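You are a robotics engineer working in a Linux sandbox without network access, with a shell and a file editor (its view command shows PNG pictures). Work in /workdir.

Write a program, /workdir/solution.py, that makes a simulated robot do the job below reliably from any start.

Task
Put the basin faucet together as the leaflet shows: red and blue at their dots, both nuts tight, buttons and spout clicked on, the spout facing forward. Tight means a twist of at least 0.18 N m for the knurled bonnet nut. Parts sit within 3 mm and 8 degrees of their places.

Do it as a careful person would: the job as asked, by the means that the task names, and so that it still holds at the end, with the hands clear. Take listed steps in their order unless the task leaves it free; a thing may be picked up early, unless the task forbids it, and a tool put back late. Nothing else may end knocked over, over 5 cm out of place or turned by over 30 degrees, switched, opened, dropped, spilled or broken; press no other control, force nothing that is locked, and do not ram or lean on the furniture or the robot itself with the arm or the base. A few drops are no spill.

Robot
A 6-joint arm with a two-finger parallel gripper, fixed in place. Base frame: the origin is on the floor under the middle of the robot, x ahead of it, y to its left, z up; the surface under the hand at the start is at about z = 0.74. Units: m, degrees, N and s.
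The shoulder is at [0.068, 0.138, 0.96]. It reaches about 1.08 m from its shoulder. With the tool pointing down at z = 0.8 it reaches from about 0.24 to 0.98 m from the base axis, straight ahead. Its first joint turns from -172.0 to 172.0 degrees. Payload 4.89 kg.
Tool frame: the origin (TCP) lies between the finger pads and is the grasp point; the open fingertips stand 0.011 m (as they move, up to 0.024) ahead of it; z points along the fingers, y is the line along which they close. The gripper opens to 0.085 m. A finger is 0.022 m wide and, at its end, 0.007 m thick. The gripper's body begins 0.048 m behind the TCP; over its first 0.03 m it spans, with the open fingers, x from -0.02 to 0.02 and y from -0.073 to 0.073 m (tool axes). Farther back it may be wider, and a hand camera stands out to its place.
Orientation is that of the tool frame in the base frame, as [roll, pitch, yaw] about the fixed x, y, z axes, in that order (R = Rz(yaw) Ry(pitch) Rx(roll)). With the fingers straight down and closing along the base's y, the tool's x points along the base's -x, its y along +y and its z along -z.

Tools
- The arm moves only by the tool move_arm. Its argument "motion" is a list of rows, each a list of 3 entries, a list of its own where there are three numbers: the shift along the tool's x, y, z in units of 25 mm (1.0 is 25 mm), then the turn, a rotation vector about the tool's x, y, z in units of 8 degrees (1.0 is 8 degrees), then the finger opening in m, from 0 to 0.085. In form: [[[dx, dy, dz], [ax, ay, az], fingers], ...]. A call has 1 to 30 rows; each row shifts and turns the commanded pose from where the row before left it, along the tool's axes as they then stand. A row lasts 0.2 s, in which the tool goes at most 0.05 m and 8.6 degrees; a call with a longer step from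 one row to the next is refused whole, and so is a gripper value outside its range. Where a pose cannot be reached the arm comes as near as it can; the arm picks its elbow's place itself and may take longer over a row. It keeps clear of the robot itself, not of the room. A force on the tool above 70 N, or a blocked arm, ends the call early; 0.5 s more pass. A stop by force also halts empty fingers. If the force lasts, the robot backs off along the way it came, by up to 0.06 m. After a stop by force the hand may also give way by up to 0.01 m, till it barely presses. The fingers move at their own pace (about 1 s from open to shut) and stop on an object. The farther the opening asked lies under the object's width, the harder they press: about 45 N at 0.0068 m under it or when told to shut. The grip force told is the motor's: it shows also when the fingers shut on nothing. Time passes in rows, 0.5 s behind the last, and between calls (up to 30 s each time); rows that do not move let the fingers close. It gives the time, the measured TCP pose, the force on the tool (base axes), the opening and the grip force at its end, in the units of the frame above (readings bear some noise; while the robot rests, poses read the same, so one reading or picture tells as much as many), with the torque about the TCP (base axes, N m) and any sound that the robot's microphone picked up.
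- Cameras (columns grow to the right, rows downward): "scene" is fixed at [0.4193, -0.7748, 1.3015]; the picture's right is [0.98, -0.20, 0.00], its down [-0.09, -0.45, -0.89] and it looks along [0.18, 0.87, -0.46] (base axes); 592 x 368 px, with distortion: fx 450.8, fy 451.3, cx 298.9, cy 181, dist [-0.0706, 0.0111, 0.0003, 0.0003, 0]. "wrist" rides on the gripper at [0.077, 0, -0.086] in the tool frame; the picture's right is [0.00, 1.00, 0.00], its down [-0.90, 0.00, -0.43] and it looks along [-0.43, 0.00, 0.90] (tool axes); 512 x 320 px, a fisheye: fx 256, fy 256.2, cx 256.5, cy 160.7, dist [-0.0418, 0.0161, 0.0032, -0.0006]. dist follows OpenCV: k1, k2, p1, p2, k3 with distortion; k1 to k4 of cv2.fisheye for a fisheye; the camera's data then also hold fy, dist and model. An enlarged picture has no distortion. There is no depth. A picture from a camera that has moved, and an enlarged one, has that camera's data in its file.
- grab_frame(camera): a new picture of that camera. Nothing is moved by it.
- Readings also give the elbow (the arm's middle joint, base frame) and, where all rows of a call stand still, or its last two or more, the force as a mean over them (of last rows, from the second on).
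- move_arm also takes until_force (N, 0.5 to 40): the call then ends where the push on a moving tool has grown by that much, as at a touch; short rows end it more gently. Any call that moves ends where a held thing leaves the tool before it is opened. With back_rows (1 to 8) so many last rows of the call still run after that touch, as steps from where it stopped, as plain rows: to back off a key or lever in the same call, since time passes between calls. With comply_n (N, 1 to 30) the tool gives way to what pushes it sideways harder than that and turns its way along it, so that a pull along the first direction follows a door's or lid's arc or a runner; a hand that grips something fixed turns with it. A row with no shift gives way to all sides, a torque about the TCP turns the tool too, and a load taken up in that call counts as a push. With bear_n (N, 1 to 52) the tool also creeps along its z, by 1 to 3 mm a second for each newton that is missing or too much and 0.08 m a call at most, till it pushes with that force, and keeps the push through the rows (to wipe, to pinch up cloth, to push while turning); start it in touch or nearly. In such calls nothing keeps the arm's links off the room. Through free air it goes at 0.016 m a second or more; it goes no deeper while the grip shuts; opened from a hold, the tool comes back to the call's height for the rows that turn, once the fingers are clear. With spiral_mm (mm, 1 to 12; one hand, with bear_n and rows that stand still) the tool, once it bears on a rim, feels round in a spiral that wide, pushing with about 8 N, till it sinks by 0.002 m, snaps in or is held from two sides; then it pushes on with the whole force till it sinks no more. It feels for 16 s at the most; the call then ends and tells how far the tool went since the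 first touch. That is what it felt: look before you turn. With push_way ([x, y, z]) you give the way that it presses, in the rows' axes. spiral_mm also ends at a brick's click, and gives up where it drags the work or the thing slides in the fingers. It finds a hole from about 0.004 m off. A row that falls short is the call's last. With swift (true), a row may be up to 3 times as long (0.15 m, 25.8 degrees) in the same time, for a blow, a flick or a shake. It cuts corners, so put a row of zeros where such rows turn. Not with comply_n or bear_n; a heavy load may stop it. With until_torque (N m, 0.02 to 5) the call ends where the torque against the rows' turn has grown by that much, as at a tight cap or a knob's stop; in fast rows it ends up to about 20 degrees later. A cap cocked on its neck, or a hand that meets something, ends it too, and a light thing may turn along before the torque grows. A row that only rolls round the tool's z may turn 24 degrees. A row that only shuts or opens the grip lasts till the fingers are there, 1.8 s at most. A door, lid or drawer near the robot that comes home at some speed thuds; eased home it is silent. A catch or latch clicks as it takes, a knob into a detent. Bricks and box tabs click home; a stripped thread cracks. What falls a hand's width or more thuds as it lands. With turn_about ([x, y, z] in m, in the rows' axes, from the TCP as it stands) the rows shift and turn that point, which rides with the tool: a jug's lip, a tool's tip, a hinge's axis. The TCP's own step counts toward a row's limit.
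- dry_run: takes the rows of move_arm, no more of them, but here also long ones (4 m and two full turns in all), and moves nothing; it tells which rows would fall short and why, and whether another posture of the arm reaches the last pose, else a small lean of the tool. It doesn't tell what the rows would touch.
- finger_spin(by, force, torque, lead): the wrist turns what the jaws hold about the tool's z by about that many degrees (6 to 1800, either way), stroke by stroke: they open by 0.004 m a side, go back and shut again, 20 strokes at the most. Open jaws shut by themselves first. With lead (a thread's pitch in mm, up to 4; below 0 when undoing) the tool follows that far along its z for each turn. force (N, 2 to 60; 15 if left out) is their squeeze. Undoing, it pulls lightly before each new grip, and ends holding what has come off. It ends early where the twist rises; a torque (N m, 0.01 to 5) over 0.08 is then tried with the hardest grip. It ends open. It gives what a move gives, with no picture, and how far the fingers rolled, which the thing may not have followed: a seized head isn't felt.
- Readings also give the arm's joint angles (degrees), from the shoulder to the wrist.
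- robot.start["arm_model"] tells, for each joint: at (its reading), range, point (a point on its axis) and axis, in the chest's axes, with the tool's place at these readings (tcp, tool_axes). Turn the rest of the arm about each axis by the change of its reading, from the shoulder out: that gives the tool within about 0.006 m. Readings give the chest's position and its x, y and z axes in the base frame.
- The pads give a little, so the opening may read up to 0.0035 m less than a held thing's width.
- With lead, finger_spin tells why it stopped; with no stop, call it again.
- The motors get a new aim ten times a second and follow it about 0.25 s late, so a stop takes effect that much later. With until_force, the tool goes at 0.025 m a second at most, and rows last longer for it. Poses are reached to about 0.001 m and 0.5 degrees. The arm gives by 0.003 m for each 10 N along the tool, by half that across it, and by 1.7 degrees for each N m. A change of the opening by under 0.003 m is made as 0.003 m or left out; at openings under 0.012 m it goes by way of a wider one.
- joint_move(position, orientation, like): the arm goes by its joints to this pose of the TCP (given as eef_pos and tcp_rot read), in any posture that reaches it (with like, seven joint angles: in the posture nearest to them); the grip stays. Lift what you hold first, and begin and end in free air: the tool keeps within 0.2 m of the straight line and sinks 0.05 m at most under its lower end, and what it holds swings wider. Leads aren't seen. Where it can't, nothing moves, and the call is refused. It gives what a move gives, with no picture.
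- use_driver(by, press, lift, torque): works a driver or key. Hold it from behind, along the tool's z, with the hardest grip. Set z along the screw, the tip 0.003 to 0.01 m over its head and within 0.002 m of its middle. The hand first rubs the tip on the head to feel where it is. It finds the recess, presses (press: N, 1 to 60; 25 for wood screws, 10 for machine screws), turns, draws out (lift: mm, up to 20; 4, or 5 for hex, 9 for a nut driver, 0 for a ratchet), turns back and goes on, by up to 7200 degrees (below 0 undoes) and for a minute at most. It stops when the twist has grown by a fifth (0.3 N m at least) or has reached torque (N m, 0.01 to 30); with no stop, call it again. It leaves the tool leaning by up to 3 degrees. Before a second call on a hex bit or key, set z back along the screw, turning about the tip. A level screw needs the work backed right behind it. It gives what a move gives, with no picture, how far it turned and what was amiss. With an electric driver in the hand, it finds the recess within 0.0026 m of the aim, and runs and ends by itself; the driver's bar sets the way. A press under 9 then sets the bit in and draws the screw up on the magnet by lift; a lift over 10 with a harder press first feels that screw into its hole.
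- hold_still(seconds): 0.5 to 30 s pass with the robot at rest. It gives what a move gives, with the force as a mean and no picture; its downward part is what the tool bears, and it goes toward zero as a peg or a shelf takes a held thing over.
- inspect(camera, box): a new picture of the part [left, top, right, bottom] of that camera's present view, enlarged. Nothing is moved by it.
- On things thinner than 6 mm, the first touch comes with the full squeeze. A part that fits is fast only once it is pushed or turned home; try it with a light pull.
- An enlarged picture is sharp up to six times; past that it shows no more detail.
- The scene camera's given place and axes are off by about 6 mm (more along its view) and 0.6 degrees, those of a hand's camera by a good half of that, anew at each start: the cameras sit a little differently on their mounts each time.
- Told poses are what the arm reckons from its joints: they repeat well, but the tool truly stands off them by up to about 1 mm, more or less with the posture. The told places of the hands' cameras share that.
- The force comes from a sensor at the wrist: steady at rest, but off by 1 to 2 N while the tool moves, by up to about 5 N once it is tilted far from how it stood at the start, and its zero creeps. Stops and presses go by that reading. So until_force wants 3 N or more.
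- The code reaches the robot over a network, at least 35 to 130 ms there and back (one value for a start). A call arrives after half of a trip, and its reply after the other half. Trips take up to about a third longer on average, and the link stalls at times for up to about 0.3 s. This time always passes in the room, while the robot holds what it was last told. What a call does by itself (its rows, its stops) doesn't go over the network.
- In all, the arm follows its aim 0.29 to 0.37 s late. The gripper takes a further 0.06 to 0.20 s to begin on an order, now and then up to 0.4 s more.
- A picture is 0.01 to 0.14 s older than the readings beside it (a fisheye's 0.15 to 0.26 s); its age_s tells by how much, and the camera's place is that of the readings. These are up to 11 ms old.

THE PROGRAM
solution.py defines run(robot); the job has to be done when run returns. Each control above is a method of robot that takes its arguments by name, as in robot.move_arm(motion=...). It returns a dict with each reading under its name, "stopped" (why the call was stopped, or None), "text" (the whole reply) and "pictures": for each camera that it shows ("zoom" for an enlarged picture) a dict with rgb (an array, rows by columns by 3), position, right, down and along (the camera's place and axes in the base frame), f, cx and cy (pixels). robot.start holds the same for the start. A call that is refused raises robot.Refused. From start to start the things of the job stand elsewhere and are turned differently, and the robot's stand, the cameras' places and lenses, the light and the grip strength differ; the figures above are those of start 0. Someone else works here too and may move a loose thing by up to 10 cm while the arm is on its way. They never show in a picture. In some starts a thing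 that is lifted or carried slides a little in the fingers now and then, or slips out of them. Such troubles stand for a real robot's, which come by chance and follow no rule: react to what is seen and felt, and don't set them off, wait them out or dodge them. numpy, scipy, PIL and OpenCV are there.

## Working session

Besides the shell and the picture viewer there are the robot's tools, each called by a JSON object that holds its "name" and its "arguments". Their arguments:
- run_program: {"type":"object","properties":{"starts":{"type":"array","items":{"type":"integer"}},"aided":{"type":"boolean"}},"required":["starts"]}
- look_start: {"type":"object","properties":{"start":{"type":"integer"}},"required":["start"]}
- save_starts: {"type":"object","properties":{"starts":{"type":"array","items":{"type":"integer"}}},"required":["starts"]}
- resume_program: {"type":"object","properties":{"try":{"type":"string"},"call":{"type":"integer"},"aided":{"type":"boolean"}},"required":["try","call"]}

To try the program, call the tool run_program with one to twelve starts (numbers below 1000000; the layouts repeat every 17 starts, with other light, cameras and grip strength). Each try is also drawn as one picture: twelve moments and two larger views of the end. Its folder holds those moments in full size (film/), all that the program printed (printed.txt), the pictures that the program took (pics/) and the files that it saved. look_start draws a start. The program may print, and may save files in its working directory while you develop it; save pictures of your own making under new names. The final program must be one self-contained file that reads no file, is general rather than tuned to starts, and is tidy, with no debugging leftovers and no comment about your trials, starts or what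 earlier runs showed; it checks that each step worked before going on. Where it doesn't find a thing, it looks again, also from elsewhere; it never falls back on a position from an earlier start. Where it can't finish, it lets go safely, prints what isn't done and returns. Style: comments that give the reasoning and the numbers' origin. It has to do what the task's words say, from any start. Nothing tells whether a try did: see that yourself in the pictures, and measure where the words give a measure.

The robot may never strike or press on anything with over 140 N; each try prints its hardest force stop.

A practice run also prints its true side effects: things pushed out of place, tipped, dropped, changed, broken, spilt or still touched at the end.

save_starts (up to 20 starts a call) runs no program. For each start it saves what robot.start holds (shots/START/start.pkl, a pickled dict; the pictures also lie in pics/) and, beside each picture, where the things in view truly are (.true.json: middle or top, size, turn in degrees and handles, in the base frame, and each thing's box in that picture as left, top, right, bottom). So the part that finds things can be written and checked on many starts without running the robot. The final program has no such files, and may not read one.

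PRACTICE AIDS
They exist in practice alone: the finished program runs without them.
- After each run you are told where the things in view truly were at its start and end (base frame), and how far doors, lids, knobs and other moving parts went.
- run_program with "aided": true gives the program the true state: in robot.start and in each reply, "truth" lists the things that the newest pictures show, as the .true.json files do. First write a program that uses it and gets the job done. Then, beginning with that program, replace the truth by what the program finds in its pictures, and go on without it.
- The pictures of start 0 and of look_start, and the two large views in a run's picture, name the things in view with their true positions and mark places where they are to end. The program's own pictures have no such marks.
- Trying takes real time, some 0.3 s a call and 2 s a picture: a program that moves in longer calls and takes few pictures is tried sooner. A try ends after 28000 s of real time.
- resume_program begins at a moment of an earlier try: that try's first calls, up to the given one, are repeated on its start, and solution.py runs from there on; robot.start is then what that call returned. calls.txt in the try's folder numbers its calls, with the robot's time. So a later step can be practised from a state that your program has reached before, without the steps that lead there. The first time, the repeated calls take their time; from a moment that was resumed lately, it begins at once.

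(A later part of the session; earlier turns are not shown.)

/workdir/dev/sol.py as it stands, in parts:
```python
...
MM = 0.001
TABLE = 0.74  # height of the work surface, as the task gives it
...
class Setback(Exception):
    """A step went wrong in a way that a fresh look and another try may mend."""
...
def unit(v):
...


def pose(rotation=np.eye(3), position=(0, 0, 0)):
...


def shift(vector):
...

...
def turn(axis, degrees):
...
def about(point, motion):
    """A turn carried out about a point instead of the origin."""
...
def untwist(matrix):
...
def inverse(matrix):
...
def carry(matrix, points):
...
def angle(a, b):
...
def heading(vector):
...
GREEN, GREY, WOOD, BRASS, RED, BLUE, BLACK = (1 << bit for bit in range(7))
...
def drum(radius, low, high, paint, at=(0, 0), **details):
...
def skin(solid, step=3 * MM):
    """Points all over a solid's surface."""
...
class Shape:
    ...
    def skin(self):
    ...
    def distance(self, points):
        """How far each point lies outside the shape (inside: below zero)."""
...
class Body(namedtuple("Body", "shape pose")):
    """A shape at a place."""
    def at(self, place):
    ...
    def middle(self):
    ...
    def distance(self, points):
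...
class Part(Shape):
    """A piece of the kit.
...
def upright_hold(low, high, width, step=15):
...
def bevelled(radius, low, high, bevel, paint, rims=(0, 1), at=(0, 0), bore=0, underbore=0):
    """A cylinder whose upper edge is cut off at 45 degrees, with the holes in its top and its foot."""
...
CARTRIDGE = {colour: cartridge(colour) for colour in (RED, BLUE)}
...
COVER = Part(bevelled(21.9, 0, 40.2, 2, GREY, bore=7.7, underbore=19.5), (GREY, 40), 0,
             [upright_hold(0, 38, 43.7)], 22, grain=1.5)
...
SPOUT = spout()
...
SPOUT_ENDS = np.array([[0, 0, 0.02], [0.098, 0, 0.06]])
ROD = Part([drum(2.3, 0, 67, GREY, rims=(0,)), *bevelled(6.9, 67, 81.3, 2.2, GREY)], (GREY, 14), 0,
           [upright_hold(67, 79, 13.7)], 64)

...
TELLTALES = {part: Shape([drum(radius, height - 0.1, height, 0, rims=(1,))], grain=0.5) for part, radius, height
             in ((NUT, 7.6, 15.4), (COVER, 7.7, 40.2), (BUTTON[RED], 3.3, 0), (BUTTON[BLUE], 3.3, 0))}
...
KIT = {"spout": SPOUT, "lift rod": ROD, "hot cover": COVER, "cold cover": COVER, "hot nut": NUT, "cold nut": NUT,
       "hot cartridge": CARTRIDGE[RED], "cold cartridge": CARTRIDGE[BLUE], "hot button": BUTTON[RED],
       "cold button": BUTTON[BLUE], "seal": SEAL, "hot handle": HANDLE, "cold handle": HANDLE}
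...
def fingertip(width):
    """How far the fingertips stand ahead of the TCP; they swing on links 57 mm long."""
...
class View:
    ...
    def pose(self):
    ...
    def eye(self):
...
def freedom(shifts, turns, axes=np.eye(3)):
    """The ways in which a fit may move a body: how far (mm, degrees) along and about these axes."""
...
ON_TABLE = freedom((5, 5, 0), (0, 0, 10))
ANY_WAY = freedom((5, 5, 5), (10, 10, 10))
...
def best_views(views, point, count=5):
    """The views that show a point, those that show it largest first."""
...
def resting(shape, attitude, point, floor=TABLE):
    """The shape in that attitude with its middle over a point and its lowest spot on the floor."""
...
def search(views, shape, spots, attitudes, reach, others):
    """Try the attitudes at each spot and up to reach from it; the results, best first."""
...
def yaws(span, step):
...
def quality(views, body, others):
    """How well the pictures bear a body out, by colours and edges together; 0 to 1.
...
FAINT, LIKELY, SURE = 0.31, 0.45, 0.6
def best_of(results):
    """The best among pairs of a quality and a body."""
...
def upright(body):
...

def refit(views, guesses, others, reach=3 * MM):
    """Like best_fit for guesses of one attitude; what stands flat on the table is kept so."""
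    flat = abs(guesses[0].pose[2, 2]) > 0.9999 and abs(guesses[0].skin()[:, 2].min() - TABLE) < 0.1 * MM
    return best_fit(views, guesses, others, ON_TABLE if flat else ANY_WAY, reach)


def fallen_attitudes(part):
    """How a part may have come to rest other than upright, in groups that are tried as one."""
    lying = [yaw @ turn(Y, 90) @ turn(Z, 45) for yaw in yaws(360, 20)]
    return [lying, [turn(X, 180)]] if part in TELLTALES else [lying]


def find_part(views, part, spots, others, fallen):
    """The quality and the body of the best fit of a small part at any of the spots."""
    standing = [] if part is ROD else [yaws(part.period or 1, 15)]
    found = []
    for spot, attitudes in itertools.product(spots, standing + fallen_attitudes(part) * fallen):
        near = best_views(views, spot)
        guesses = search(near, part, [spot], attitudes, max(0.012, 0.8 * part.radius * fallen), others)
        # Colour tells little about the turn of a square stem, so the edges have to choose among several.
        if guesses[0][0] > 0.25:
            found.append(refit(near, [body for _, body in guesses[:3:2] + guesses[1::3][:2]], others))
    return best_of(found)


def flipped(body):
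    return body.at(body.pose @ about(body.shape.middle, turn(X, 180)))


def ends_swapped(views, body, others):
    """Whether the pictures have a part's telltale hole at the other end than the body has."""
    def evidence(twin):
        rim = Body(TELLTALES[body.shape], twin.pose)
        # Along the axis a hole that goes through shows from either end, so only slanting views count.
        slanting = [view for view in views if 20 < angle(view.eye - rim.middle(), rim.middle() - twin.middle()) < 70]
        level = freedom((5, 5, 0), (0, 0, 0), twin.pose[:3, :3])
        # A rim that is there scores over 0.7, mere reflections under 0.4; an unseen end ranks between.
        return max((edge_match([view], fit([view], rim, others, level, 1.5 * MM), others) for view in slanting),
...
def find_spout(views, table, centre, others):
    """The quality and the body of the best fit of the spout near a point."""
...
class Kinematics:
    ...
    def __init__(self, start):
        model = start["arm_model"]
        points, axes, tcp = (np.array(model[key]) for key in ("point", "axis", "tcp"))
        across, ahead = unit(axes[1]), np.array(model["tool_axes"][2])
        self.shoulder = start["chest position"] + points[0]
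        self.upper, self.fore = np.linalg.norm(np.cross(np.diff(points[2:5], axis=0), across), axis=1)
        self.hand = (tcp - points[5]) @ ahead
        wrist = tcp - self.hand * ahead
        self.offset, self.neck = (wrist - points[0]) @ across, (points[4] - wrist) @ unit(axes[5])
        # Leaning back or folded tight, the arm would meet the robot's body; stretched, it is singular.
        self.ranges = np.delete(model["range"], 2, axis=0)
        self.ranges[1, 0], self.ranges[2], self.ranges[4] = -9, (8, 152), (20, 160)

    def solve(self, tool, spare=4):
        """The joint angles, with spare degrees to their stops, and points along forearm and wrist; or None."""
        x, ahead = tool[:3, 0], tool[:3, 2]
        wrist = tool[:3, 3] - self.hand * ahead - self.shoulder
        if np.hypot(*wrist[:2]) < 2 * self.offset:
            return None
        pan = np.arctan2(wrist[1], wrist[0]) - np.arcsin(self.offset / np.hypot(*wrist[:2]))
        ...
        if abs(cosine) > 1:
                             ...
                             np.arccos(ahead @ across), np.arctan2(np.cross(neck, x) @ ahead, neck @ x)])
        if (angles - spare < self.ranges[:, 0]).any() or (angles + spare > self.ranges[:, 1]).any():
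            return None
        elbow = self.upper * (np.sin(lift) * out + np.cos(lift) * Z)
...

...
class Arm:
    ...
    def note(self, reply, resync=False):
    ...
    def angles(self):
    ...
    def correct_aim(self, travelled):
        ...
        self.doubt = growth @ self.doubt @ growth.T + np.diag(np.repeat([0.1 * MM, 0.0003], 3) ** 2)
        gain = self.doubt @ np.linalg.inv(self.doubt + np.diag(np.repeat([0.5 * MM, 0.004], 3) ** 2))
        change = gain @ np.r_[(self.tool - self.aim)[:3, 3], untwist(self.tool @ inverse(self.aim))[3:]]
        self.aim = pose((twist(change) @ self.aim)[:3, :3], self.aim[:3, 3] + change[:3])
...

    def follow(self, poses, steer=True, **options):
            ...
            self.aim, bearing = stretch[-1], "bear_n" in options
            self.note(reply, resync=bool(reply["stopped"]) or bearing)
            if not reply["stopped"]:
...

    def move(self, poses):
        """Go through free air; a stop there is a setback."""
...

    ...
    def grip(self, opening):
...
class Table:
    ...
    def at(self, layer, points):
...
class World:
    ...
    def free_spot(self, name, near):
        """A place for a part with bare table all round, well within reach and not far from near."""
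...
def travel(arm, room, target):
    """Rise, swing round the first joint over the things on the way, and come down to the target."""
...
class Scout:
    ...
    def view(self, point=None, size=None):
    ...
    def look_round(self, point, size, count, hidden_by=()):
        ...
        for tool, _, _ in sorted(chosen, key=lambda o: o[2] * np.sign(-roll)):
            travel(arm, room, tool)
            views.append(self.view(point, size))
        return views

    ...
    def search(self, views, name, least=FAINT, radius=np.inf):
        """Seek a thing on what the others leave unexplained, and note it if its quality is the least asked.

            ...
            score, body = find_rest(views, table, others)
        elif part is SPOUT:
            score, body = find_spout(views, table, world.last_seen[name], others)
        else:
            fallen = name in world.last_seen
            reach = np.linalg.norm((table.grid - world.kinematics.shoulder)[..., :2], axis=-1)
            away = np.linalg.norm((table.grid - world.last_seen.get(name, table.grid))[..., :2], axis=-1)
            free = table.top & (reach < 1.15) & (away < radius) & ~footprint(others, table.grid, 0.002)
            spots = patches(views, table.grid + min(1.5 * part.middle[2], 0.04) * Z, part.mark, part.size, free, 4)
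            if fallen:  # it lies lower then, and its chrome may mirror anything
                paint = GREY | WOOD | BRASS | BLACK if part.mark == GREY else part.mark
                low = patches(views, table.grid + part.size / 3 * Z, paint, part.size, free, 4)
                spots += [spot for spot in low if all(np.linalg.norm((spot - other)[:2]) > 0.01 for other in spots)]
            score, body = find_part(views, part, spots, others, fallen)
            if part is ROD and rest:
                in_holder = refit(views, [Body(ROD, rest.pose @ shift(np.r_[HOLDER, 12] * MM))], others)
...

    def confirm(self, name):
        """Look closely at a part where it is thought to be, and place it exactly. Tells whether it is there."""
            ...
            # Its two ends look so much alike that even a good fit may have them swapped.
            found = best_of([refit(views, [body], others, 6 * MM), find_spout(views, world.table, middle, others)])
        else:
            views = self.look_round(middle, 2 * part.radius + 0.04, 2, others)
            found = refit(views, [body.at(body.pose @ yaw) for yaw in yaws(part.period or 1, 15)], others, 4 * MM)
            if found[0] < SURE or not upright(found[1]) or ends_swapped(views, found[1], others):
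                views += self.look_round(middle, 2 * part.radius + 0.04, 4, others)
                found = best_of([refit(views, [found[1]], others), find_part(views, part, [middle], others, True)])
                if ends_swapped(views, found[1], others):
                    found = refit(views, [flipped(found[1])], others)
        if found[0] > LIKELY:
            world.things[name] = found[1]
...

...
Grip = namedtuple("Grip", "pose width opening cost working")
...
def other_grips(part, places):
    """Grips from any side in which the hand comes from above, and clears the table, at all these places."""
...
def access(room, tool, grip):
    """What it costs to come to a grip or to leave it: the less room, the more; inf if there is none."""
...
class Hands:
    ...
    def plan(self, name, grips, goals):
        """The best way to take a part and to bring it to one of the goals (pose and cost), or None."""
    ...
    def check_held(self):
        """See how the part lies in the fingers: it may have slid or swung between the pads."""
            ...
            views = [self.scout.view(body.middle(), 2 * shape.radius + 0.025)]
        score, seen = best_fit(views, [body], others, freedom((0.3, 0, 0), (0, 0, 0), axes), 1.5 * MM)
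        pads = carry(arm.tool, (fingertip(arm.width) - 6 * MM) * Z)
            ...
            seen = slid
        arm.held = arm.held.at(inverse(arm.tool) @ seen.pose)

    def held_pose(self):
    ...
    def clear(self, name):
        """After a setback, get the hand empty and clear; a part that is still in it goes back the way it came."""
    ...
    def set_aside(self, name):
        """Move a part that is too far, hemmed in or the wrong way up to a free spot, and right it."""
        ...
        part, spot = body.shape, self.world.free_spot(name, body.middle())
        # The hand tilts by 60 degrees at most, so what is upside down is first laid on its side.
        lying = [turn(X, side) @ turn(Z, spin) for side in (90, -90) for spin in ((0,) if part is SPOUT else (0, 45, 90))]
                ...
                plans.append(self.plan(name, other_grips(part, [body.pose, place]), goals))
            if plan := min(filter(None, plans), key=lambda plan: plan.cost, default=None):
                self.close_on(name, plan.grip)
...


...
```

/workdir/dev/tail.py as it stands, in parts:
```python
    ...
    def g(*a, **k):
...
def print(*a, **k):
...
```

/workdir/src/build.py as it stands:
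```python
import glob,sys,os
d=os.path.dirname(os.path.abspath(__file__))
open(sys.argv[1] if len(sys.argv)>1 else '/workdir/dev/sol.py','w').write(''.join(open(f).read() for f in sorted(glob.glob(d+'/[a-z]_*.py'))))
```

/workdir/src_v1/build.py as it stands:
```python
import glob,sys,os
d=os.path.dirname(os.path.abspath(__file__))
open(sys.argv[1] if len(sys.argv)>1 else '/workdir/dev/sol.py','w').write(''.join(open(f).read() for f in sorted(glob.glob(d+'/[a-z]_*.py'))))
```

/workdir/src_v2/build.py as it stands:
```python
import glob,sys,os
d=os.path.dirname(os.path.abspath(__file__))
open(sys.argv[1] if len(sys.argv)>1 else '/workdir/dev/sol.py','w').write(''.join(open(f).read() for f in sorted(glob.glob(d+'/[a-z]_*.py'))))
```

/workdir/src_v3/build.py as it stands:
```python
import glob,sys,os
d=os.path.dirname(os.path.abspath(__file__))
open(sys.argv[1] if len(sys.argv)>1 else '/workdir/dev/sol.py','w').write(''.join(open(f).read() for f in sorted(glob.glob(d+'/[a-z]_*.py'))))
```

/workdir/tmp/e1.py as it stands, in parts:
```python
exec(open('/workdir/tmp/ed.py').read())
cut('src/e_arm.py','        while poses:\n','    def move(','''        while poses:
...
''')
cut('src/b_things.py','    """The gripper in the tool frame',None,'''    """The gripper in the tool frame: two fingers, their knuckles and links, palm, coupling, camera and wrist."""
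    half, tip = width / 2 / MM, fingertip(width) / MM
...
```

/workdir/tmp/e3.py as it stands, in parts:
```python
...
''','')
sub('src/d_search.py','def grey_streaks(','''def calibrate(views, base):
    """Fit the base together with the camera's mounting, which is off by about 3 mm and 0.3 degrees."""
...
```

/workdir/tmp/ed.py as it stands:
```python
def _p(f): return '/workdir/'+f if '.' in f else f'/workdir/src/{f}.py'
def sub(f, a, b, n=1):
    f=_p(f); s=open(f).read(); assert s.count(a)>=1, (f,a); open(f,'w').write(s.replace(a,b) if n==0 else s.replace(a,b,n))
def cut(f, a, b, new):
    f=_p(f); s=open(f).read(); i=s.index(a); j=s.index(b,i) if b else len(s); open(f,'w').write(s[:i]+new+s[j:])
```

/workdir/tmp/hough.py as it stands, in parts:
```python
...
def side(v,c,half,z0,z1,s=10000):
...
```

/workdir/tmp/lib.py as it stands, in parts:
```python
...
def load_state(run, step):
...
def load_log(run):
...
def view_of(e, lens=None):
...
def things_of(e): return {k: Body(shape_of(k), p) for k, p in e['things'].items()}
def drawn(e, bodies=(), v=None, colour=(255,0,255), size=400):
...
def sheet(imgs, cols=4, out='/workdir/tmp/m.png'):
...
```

```bash
cd /workdir; cat > tmp/e.py <<'E'
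exec(open('/workdir/tmp/ed.py').read())
sub('e_arm','''        # Leaning back or folded tight, the arm would meet the robot's body; stretched, it is singular.
        self.ranges = np.delete(model["range"], 2, axis=0)
        self.ranges[1, 0], self.ranges[2], self.ranges[4] = -9, (8, 152), (20, 160)
''','''        # Swung far left or folded tight, the arm would meet the robot's body; stretched, it is singular.
        self.ranges = np.delete(model["range"], 2, axis=0)
        self.ranges[0, 1], self.ranges[2], self.ranges[4] = 124, (8, 152), (20, 160)
''')
sub('e_arm','''        if (angles - spare < self.ranges[:, 0]).any() or (angles + spare > self.ranges[:, 1]).any():
''','''        # The farther left the arm swings, the less it may lean back toward the body, as dry_run tells.
        if ((angles - spare < self.ranges[:, 0]).any() or (angles + spare > self.ranges[:, 1]).any()
                or angles[1] - spare < np.interp(angles[0], (70, 124), (-14, 8))):
''')
cut('e_arm','''            self.note(reply, resync=bool(reply["stopped"]) or bearing)''','''    def move(self''','''            stopped = reply["stopped"] or "out of reach" in reply["text"] and "a place is out of reach"
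            self.note(reply, resync=bool(stopped) or bearing)
            if not stopped:
                poses = poses[30:]
                if steer and not bearing:
                    self.correct_aim((stretch[-1] - stretch[0])[:3, 3])
            elif "left the tool" in stopped and self.held:
                self.held = None
                raise Setback("it slipped out of the fingers")
            elif "left the tool" in stopped and not bearing:
                # Fingers that have only pushed a part are told of its leaving too; they go on.
                poses = poses[np.argmin([abs(place - self.aim).sum() for place in poses[:30]]):]
            elif "out of reach" in stopped:
                raise Setback(stopped)
            else:
                return stopped
        return None

''')
sub('e_arm','''        gain = self.doubt @''','''        surprise = np.r_[(self.tool - self.aim)[:3, 3], untwist(self.tool @ inverse(self.aim))[3:]]
        # Over 2 mm or 1 degree is more than sticking explains: the aim has been lost.
        self.doubt += np.diag(surprise ** 2 * (abs(surprise) > np.repeat([2 * MM, 0.017], 3)))
        gain = self.doubt @''')
sub('e_arm','''gain @ np.r_[(self.tool - self.aim)[:3, 3], untwist(self.tool @ inverse(self.aim))[3:]]''','gain @ surprise')
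sub('g_scout','''            travel(arm, room, tool)
            views.append(self.view(point, size))
        return views''','''            with contextlib.suppress(Setback):  # the other views will do
                travel(arm, room, tool)
                views.append(self.view(point, size))
        if not views:
            raise Setback("the camera can't be brought there")
        return views''')
cut('d_search','def refit(','def flipped(','''def refit(views, guesses, others, reach=3 * MM):
    """Like best_fit for guesses of one attitude; what rests on the table is kept so unless it clearly leans."""
    if abs(guesses[0].skin()[:, 2].min() - TABLE) > 0.3 * MM:
        return best_fit(views, guesses, others, ANY_WAY, reach)
    level = best_fit(views, guesses, others, ON_TABLE, reach)
    if upright(level[1]) and not FAINT < level[0] < SURE:
        return level
    leaning = best_fit(views, [level[1]], others, ANY_WAY, reach)
    return leaning if leaning[0] > level[0] + 0.12 else level


def lying(part):
    """A part's attitudes on its side. A thin end dips to the table; the cartridge also balances on its body."""
    dips = (-3.9,) if part is ROD else (0, 10.5) if part in CARTRIDGE.values() else (0,)
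    return [turn(Y, 90 + dip) for dip in dips]


def find_part(views, part, spots, others, fallen):
    """The quality and the body of the best fit of a small part at any of the spots."""
    groups = [] if part is ROD else [yaws(part.period or 1, 15)]
    if fallen:
        groups += [[yaw @ attitude @ turn(Z, 45) for yaw in yaws(360, 20)] for attitude in lying(part)]
        groups += [[turn(X, 180)]] * (part in TELLTALES)
    found = []
    for spot, attitudes in itertools.product(spots, groups):
        near = best_views(views, spot)
        guesses = search(near, part, [spot], attitudes, max(0.012, 0.8 * part.radius * fallen), others)
        if guesses[0][0] > 0.25:
            # Colour tells little about the turn of a square stem, so the edges have to choose among several.
            score, body = refit(near, [body for _, body in guesses[:3:2] + guesses[1::3][:2]], others)
            # Two things can't be in one place: such a find is the part's twin, or a shadow on something.
            shared = max((other.distance(body.skin()[::5]) < 0.5 * MM).mean() for other in others)
            found.append((score * np.interp(shared, (0.1, 0.5), (1, 0.3)), body))
    return best_of(found)


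''')
sub('g_scout','''best_of([refit(views, [body], others, 6 * MM), find_spout(views, world.table, middle, others)])''',
 '''best_of([best_fit(views, [body], others, ANY_WAY, 6 * MM),
                             find_spout(views, world.table, middle, others)])''')
sub('g_scout','''                found = best_of([refit(views, [found[1]], others), find_part(views, part, [middle], others, True)])
                if ends_swapped(views, found[1], others):
                    found = refit(views, [flipped(found[1])], others)
''','''                body = best_of([refit(views, [found[1]], others), find_part(views, part, [middle], others, True)])[1]
                found = refit(views, spun(flipped(body) if ends_swapped(views, body, others) else body), others)
''')
sub('g_scout','''[body.at(body.pose @ yaw) for yaw in yaws(part.period or 1, 15)]''','spun(body)')
sub('d_search','def flipped(','''def spun(body):
    return [body.at(body.pose @ yaw) for yaw in yaws(body.shape.period or 1, 15)]


def flipped(''')
cut('h_hands','''        # The hand tilts by 60 degrees at most''','''            if plan := min(''','''        if part is SPOUT:
            on_side = [turn(X, 90), turn(X, -90)]
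        else:
            on_side = [lying(part)[0] @ spin for spin in yaws(360, part.period or 45)]
        # The hand tilts by 60 degrees at most, so what is upside down is first laid on its side. Tilted
        # fingertips may reach past a small part; it then has to be let go a little over the table.
        choices = [on_side] if part in (SPOUT, ROD) else [[np.eye(4)]] + [on_side] * (not upright(body))
        for attitudes, floor in itertools.product(choices, (TABLE, TABLE + 4 * MM, TABLE + 8 * MM)):
            plans = []
            for attitude in attitudes:
                place = resting(part, attitude, spot, floor).pose
                goals = [(about(spot, yaw) @ place, 0) for yaw in yaws(360, 30)]
                plans.append(self.plan(name, other_grips(part, [body.pose, place]), goals))
''')
cut('h_hands','''        score, seen = best_fit(views, [body], others, freedom((0.3, 0, 0)''','''        arm.held = arm.held.at(inverse(arm.tool) @ seen.pose)''','''        score, seen = best_fit(views, [body], others, freedom((0.3, 0.3, 0.3), (0, 0, 0), axes), 1.5 * MM)
        # Its weight can only slide it down between the pads and, unless it hangs plumb, swing it about them.
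        pads, closing = carry(arm.tool, (fingertip(arm.width) - 6 * MM) * Z), axes[:, 1]
        sinking = unit(closing[2] * closing - Z)
        swings = (0,) if self.grip.working and shape is not SPOUT else (0, -7, 7, -16, 16)
        # A slide along the line of sight can't be told from one picture; it will be felt.
        slides = (0, 3, 6, 10) if angle(sinking, body.middle() - views[0].eye) > 20 else (0,)
        free = np.column_stack([freedom((0.3, 0.3, 0.3), (0, 0, 0), axes), np.r_[sinking, 0, 0, 0] * max(slides) / 3 * MM,
                                np.r_[np.cross(closing, body.middle() - pads), closing] * np.radians(max(swings) / 3)])
        guesses = [body.at(shift(slid * MM * sinking) @ about(pads, turn(closing, swung)) @ body.pose)
                   for slid in slides for swung in swings]
        moved_score, moved = best_fit(views, guesses, others, free, 3 * MM)
        if max(score, moved_score) < 0.8 * FAINT:
            raise Setback("it can't be made out in the fingers")
        # One picture misjudges depth by 2 mm and tilt by 4 degrees, so only more than that is believed.
        change = untwist(inverse(seen.pose) @ moved.pose)
        if moved_score > max(score + 0.1, LIKELY) and (np.linalg.norm(moved.middle() - seen.middle()) > 2 * MM
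                                                       or np.linalg.norm(change[3:]) > np.radians(4)):
            seen = moved
''')
E
python3 tmp/e.py; cat > tmp/t_held.py <<'E'
exec(open('/workdir/tmp/lib.py').read())
bf=best_fit; S=[]
def best_fit(*a):
    r=bf(*a); S.append(round(r[0],2)); return r
for run in sys.argv[1:]:
    L=load_log(run); j=load_state(run,'hot cartridge'); name=None
    for i,e in enumerate(L):
        c=e['ctx']
        if c and c[-1].startswith('close_on'): name=c[-1].split(':')[1]
        if c and c[-1].startswith('check_held') and not L[i-1]['ctx'][-1].startswith('check_held'):
            part=KIT[name]; work=e['held'][2,2]<-0.999
            if work and part is not SPOUT and i%3: continue
            out=[]
            for slide in (0,5):
                E=iter(L[i:i+2]); j.scout.view=lambda *a: view_of(q if (q:=next(E))['ctx']==c else e)
                ax=e['tool'][:3,1]; s=unit(ax[2]*ax-Z)
                true=e['tool']@e['held']
                j.arm.tool=e['tool']; j.arm.width=e['w']; j.arm.held=Body(part,inverse(e['tool'])@shift(-slide*MM*s)@true); j.world.things=things_of(e)
                j.hands.grip=Grip(0,0,0,0,work); S.clear()
                try: j.hands.check_held()
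                except Setback as x: out.append(str(x)); continue
                p=j.hands.held_pose(); out.append(f"{[float(x) for x in S]} {((p-true)[:3,3]*1e3).round(1)} {angle(p[:3,2],true[:3,2]):.0f}")
            print(run[-3:],i,name,'W' if work else 'O',*out,sep=' | ')
E
python3 tmp/t_held.py 033_start194 033_start195 033_start196 033_start197 026_start31 026_start39
```

```text
194 | 43 | hot cartridge | O | [0.85, 0.86] [-0.2  0.4 -0.4] 0 | [0.65, 0.87] [-0.1  0.6 -1. ] 0
194 | 73 | hot cover | O | [0.5, 0.75] [1.9 0.3 0.8] 11 | [0.3, 0.74] [1.8 0.3 0.6] 7
194 | 81 | hot cover | O | [0.84, 0.85] [-0.4 -0.2 -0.4] 0 | [0.5, 0.85] [-0.3  0.  -0.5] 0
194 | 189 | lift rod | O | [0.52, 0.76] [  4.5 -18.1  -5.7] 16 | [0.46, 0.71] [  4.2 -17.4  -0.3] 16
194 | 197 | lift rod | O | [0.73, 0.8] [-0.1  0.3 -0.3] 0 | [0.62, 0.79] [ 0.8 -3.3 -0.4] 3
195 | 41 | hot cartridge | O | [0.78, 0.8] [-0.2  0.2 -0.2] 0 | [0.46, 0.8] [-0.1  0.3 -0.5] 1
195 | 49 | hot cartridge | O | [0.79, 0.79] [-0.2  0.1 -0.3] 0 | [0.56, 0.79] [-0.2  0.3 -0.9] 0
195 | 87 | hot cover | O | [0.83, 0.86] [ 0.  -0.6 -0.5] 0 | [0.53, 0.6] [ 0.1 -0.6  4.9] 0
195 | 95 | hot cover | O | [0.82, 0.82] [-0.2  0.2 -0.1] 0 | [0.49, 0.57] [ 0.1 -0.   4.9] 0
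195 | 190 | lift rod | O | [0.78, 0.77] [0.5 0.1 0.1] 0 | [0.59, 0.78] [ 2.2 -1.8  1.3] 2
196 | 54 | hot cartridge | O | [0.8, 0.85] [-0.1 -0.6 -0.7] 0 | [0.43, 0.84] [-0.  -0.1 -2.4] 2
196 | 80 | hot cartridge | O | [0.76, 0.76] [-0.2  0.1 -0.4] 0 | [0.48, 0.76] [-0.2  0.2 -0.4] 0
196 | 126 | hot cover | O | [0.49, 0.69] [-0.5 -2.7 -3. ] 11 | [0.35, 0.61] [ 0.2  0.8 -1.3] 4
196 | 274 | lift rod | O | [0.52, 0.54] [-0.  -0.4 -0. ] 0 | [0.44, 0.55] [-0.2 -0.4 -0. ] 0
197 | 221 | lift rod | O | [0.48, 0.7] [-17.8  -9.4  -5.4] 17 | [0.43, 0.67] [15.2  7.7  0. ] 15
197 | 229 | lift rod | O | [0.62, 0.66] [ 0.  -0.1  0. ] 0 | [0.74, 0.76] [-0.1  0.1  5. ] 0
t31 | 30 | hot cartridge | W | [0.81, 0.81] [ 0.2 -0.2  0.1] 0 | [0.64, 0.81] [ 0.1 -0.1  0.5] 0
t31 | 51 | cold nut | W | [0.89, 0.9] [-0.1  0.1 -0.3] 0 | [0.55, 0.9] [ 0.  -0.1 -0.6] 0
t31 | 72 | hot handle | O | [0.75, 0.77] [ 0.1 -0.1 -0. ] 0 | [0.44, 0.77] [-0.3 -0.1 -0.3] 1
t31 | 93 | cold handle | W | [0.78, 0.78] [-0.   0.2  0.2] 0 | [0.59, 0.78] [0.  0.1 0.4] 0
t31 | 114 | seal | W | [0.53, 0.55] [0.3 0.2 0.2] 0 | [0.46, 0.54] [0.  0.1 5. ] 0
t31 | 128 | spout | O | [0.64, 0.67] [-0.1 -0.   0.4] 0 | [0.58, 0.67] [ 1.  -1.7  4.1] 0
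t31 | 136 | spout | O | [0.49, 0.53] [ 0.1 -0.  -0.2] 0 | [0.42, 0.54] [-0.3  0.9 -0.4] 1
t31 | 150 | spout | W | [0.49, 0.53] [-0.2 -0.   0.1] 0 | [0.54, 0.56] [-0.2 -0.   5.1] 0
t31 | 158 | spout | O | [0.49, 0.5] [ 0.1 -0.  -0.4] 0 | [0.43, 0.55] [ 0.7 -1.8  2.2] 3
t39 | 42 | hot nut | W | [0.89, 0.89] [-0.  -0.2 -0.2] 0 | [0.51, 0.89] [ 0.  -0.  -0.5] 0
t39 | 63 | cold cover | W | [0.87, 0.87] [0.  0.3 0.2] 0 | [0.59, 0.88] [0.1 0.2 0.4] 0
t39 | 84 | hot button | W | [0.86, 0.86] [-0.1  0.2 -0.2] 0 | [0.61, 0.86] [ 0.1  0.1 -0.5] 0
t39 | 91 | cold button | O | [0.85, 0.85] [-0.1 -0.2 -0.3] 0 | [0.34, 0.85] [ 0.  -0.2 -0.4] 0
t39 | 102 | seal | W | [0.61, 0.62] [0.2 0.1 0.2] 0 | [0.49, 0.62] [-0.  -0.   0.6] 0
t39 | 116 | spout | O | [0.24, 0.37] [ 0.1 -0.1 -0.3] 0 | [0.32, 0.4] [0.  0.1 4.9] 0
t39 | 124 | spout | O | [0.45, 0.48] [ 0.2 -0.  -0.2] 0 | [0.35, 0.46] [ 0.1 -0.1  2.3] 0
t39 | 138 | lift rod | W | [0.77, 0.77] [-0.  -0.1  0. ] 0 | [0.67, 0.77] [-0.   0.1  5. ] 0
```

```bash
cd /workdir; cat > tmp/t.py <<'E'
exec(open('/workdir/tmp/lib.py').read())
imgs=[]
for run,ids in (('033_start194',((189,ROD),(73,COVER))),('033_start197',((221,ROD),(229,ROD))),('033_start196',((274,ROD),(126,COVER)))):
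    L=load_log(run)
    for i,p in ids: imgs.append(drawn(L[i],[Body(p,L[i]['tool']@L[i]['held'])],size=512))
sheet(imgs,3)
E
python3 tmp/t.py
```

```text
(no output)
```

View /workdir/tmp/m.png

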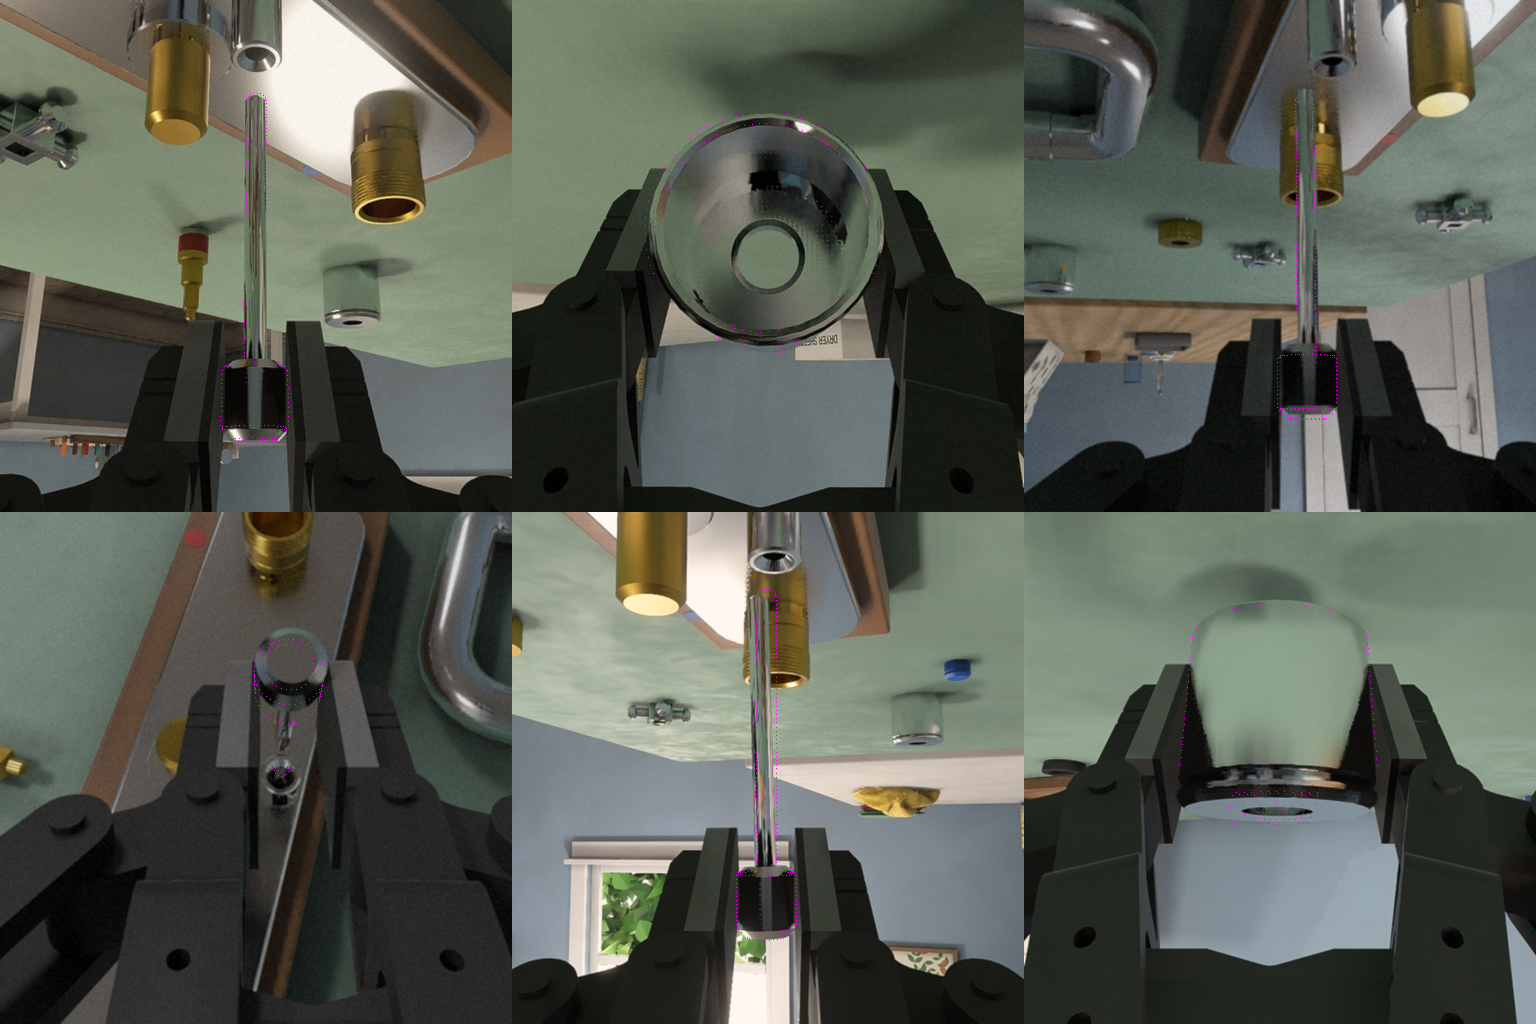

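```bash
cd /workdir; cat > tmp/e.py <<'E'
exec(open('/workdir/tmp/ed.py').read())
sub('b_things','''ROD = Part([drum(2.3, 0, 67, GREY, rims=(0,)), *bevelled(6.9, 67, 81.3, 2.2, GREY)], (GREY, 14), 0,
           [upright_hold(67, 79, 13.7)], 64)''','''ROD = Part([drum(2, 0, 65.5, GREY, rims=(0,)), drum(4.9, 65.5, 67.5, GREY, taper=2, rims=(0,)),
            *bevelled(6.9, 67.5, 81.5, 2.2, GREY)], (GREY, 14), 0, [upright_hold(67.5, 79, 13.7)], 64)''')
sub('h_hands','''freedom((0.3, 0.3, 0.3), (0, 0, 0), axes), 1.5 * MM)
        # Its weight can only slide it down between the pads and, unless it hangs plumb, swing it about them.''','''play, 2 * MM)
        # Its weight can only slide it down between the pads, and swing the lopsided spout about them.''')
sub('h_hands','''        score, seen = best_fit(views, [body], others, play''','''        play = freedom((0.3, 0.2, 0.3), (0.3, 0, 0.3) if not self.grip.working else (0, 0, 0), axes)
        score, seen = best_fit(views, [body], others, play''')
sub('h_hands','''(0,) if self.grip.working and shape is not SPOUT else (0, -7, 7, -16, 16)''','''(0, -7, 7, -16, 16) if shape is SPOUT else (0,)''')
sub('h_hands','''[freedom((0.3, 0.3, 0.3), (0, 0, 0), axes), np.r_[sinking''','''[play, np.r_[sinking''')
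sub('h_hands','''        slides = (0, 3, 6, 10) if angle(sinking, body.middle() - views[0].eye) > 20 else (0,)''','''        slides = (0, 3, 6, 10) if angle(sinking, pads - views[0].eye) > 20 else (0,)''')
sub('h_hands','max(score + 0.1, LIKELY)','max(score + 0.07, LIKELY)')
sub('h_hands','''                                                       or np.linalg.norm(change''','''                                                        or np.linalg.norm(change''')
E
python3 tmp/e.py; python3 tmp/t_held.py 033_start194 033_start196 033_start197 026_start39 | grep "rod\|cover\|spout"; cat > tmp/t.py <<'E'
exec(open('/workdir/tmp/lib.py').read())
import time
class Done(Exception): pass
for run,name,ids in (('033_start194','hot button',range(112,118)),('033_start195','hot button',None),('033_start196','hot button',None),('033_start196','hot cartridge',range(35,41)),('033_start195','hot cartridge',None),('033_start197','hot cartridge',range(35,41)),('033_start197','lift rod',range(222,228)),('033_start196','hot cover',None)):
    L=load_log(run); j=load_state(run,name)
    if ids is None: ids=[i for i,e in enumerate(L) if e['ctx'] and e['ctx'][-1]=='confirm:'+name][2:8]
    V=[view_of(L[i],j.scout.lens) for i in ids]; j.world.things=things_of(L[ids[0]])
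    it=iter([V[:2],V[2:]]); j.scout.look_round=lambda *a: next(it)
    t=time.time(); ok=j.scout.confirm(name); b=j.world.things[name]
    print(run,name,ok,b.middle()*1e3,round(b.pose[2,2],3),round(heading(b.pose[:3,2])),round(quality(V,b,[]),2),round(time.time()-t))
    def co(n,g): print('   grip',g.pose[:3,2],g.width,round(g.cost,2))
    def hv(goal,h): print('   goal up',goal[2,2].round(2),'floor',round(Body(b.shape,goal).skin()[:,2].min()-TABLE,4),round(time.time()-t)); raise Done
    j.hands.close_on=co; j.hands.lift=lambda **k:0; j.hands.hover=hv
    try: j.hands.set_aside(name)
    except Done: pass
    except Setback as e: print('   ',e)
E
python3 tmp/t.py
```

```text
194 | 73 | hot cover | O | [0.49, 0.49] [0.4 0.1 0. ] 0 | [0.3, 0.5] [-0.1  0.1  0.6] 0
194 | 81 | hot cover | O | [0.84, 0.85] [-0.4 -0.2 -0.4] 0 | [0.5, 0.85] [-0.4 -0.1 -0.6] 0
194 | 189 | lift rod | O | [0.57, 0.56] [ 0.2 -0.1  0.2] 0 | [0.46, 0.56] [ 0.2 -0.   0.3] 0
194 | 197 | lift rod | O | [0.75, 0.77] [-0.2  0.4 -0.3] 0 | [0.64, 0.78] [-0.1 -0.1 -1.6] 0
196 | 126 | hot cover | O | [0.49, 0.52] [ 0.1 -0.1 -0.8] 0 | [0.35, 0.52] [ 0.1  0.1 -1.1] 0
196 | 274 | lift rod | O | [0.48, 0.5] [ 0.  -0.2 -0.2] 0 | [0.45, 0.5] [-0.1 -0.5  4.8] 0
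197 | 221 | lift rod | O | [0.52, 0.52] [-0.3  0.4 -1.1] 0 | [0.46, 0.52] [-0.3  0.5  5. ] 0
197 | 229 | lift rod | O | [0.6, 0.6] [-0. -0.  0.] 0 | [0.76, 0.76] [ 0.1 -0.1  5. ] 0
t39 | 63 | cold cover | W | [0.87, 0.87] [0.  0.3 0.2] 0 | [0.59, 0.87] [0.1 0.2 0.4] 0
t39 | 116 | spout | O | [0.25, 0.38] [-0.4  0.1 -0.4] 1 | [0.32, 0.39] [-0.1  0.1  4.8] 0
t39 | 124 | spout | O | [0.46, 0.51] [-0.1 -0.3 -0.5] 1 | [0.29, 0.47] [ 2.4 -3.5  1.2] 7
t39 | 138 | lift rod | W | [0.79, 0.79] [ 0.1  0.1 -0. ] 0 | [0.71, 0.79] [0.1 0.1 0.2] 0
033_start194 hot button True [286.38 805.74 748.36] 0.051 51 0.77 1
   grip [ 0.71 -0.71 -0.  ] 0.018000000000000002 0.67
   goal up 0.0 floor 0.0 3
033_start195 hot button True [-79.98 465.19 749.47] -0.238 63 0.72 1
   grip [ 0.7  -0.7   0.13] 0.018000000000000002 0.73
   goal up 0.0 floor 0.0 3
033_start196 hot button True [-95.72 685.88 748.94] -0.019 -49 0.81 1
   grip [ 0.35 -0.35 -0.87] 0.018000000000000002 2.51
   goal up 1.0 floor 0.008 2
033_start196 hot cartridge True [259.22 578.82 748.33] -0.123 83 0.78 10
    there is no way to take hold of it
033_start195 hot cartridge True [461.22 495.31 748.11] -0.162 89 0.82 11
   grip [ 0.99 -0.    0.13] 0.0198 0.67
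   goal up 0.0 floor 0.0 13
033_start197 hot cartridge True [260.   523.85 748.91] 0.0 102 0.8 10
    there is no way to take hold of it
033_start197 lift rod True [-251.11  538.    745.06] 0.068 -82 0.71 2
   grip [ 0.71 -0.71 -0.  ] 0.0137 0.73
   goal up 0.07 floor 0.0 3
033_start196 hot cover True [-59.87 652.8  760.1 ] 1.0 0 0.71 2
   grip [ 0.  0. -1.] 0.0437 0.23
   goal up 1.0 floor 0.0 2
```

```bash
cd /workdir; cat > tmp/t2.py <<'E'
exec(open('/workdir/tmp/lib.py').read())
for run in ('033_start196','033_start197'):
    name='hot cartridge'
    L=load_log(run); j=load_state(run,name); j.world.things=things_of(L[42]); b=j.world.things[name]; part=b.shape
    spot=j.world.free_spot(name,b.middle()); print(spot,b.middle())
    for n,o in j.world.things.items():
        if n!=name and o.distance(b.skin()).min()<0.05: print(n,o.distance(b.skin()).min(),o.middle())
    room=j.world.room(name)
    for att in [np.eye(4)]+[lying(part)[0]@s for s in yaws(360,90)]:
        place=resting(part,att,spot).pose; G=other_grips(part,[b.pose,place])
        print(len(G),sum(np.isfinite(access(room,b.pose@g.pose,g)) for g in G),set(g.width for g in G))
E
python3 tmp/t2.py
```

```text
[0.26 0.5  0.74] [0.26 0.58 0.75]
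base 0.02438502132037 [0.27 0.68 0.77]
16 2 {0.0198}
0 0 set()
0 0 set()
0 0 set()
0 0 set()
[0.27 0.45 0.74] [0.26 0.52 0.75]
base 0.028554319704831063 [0.22 0.62 0.77]
cold cartridge 0.048446041134711584 [0.31 0.58 0.77]
16 2 {0.0198}
0 0 set()
0 0 set()
0 0 set()
0 0 set()
```

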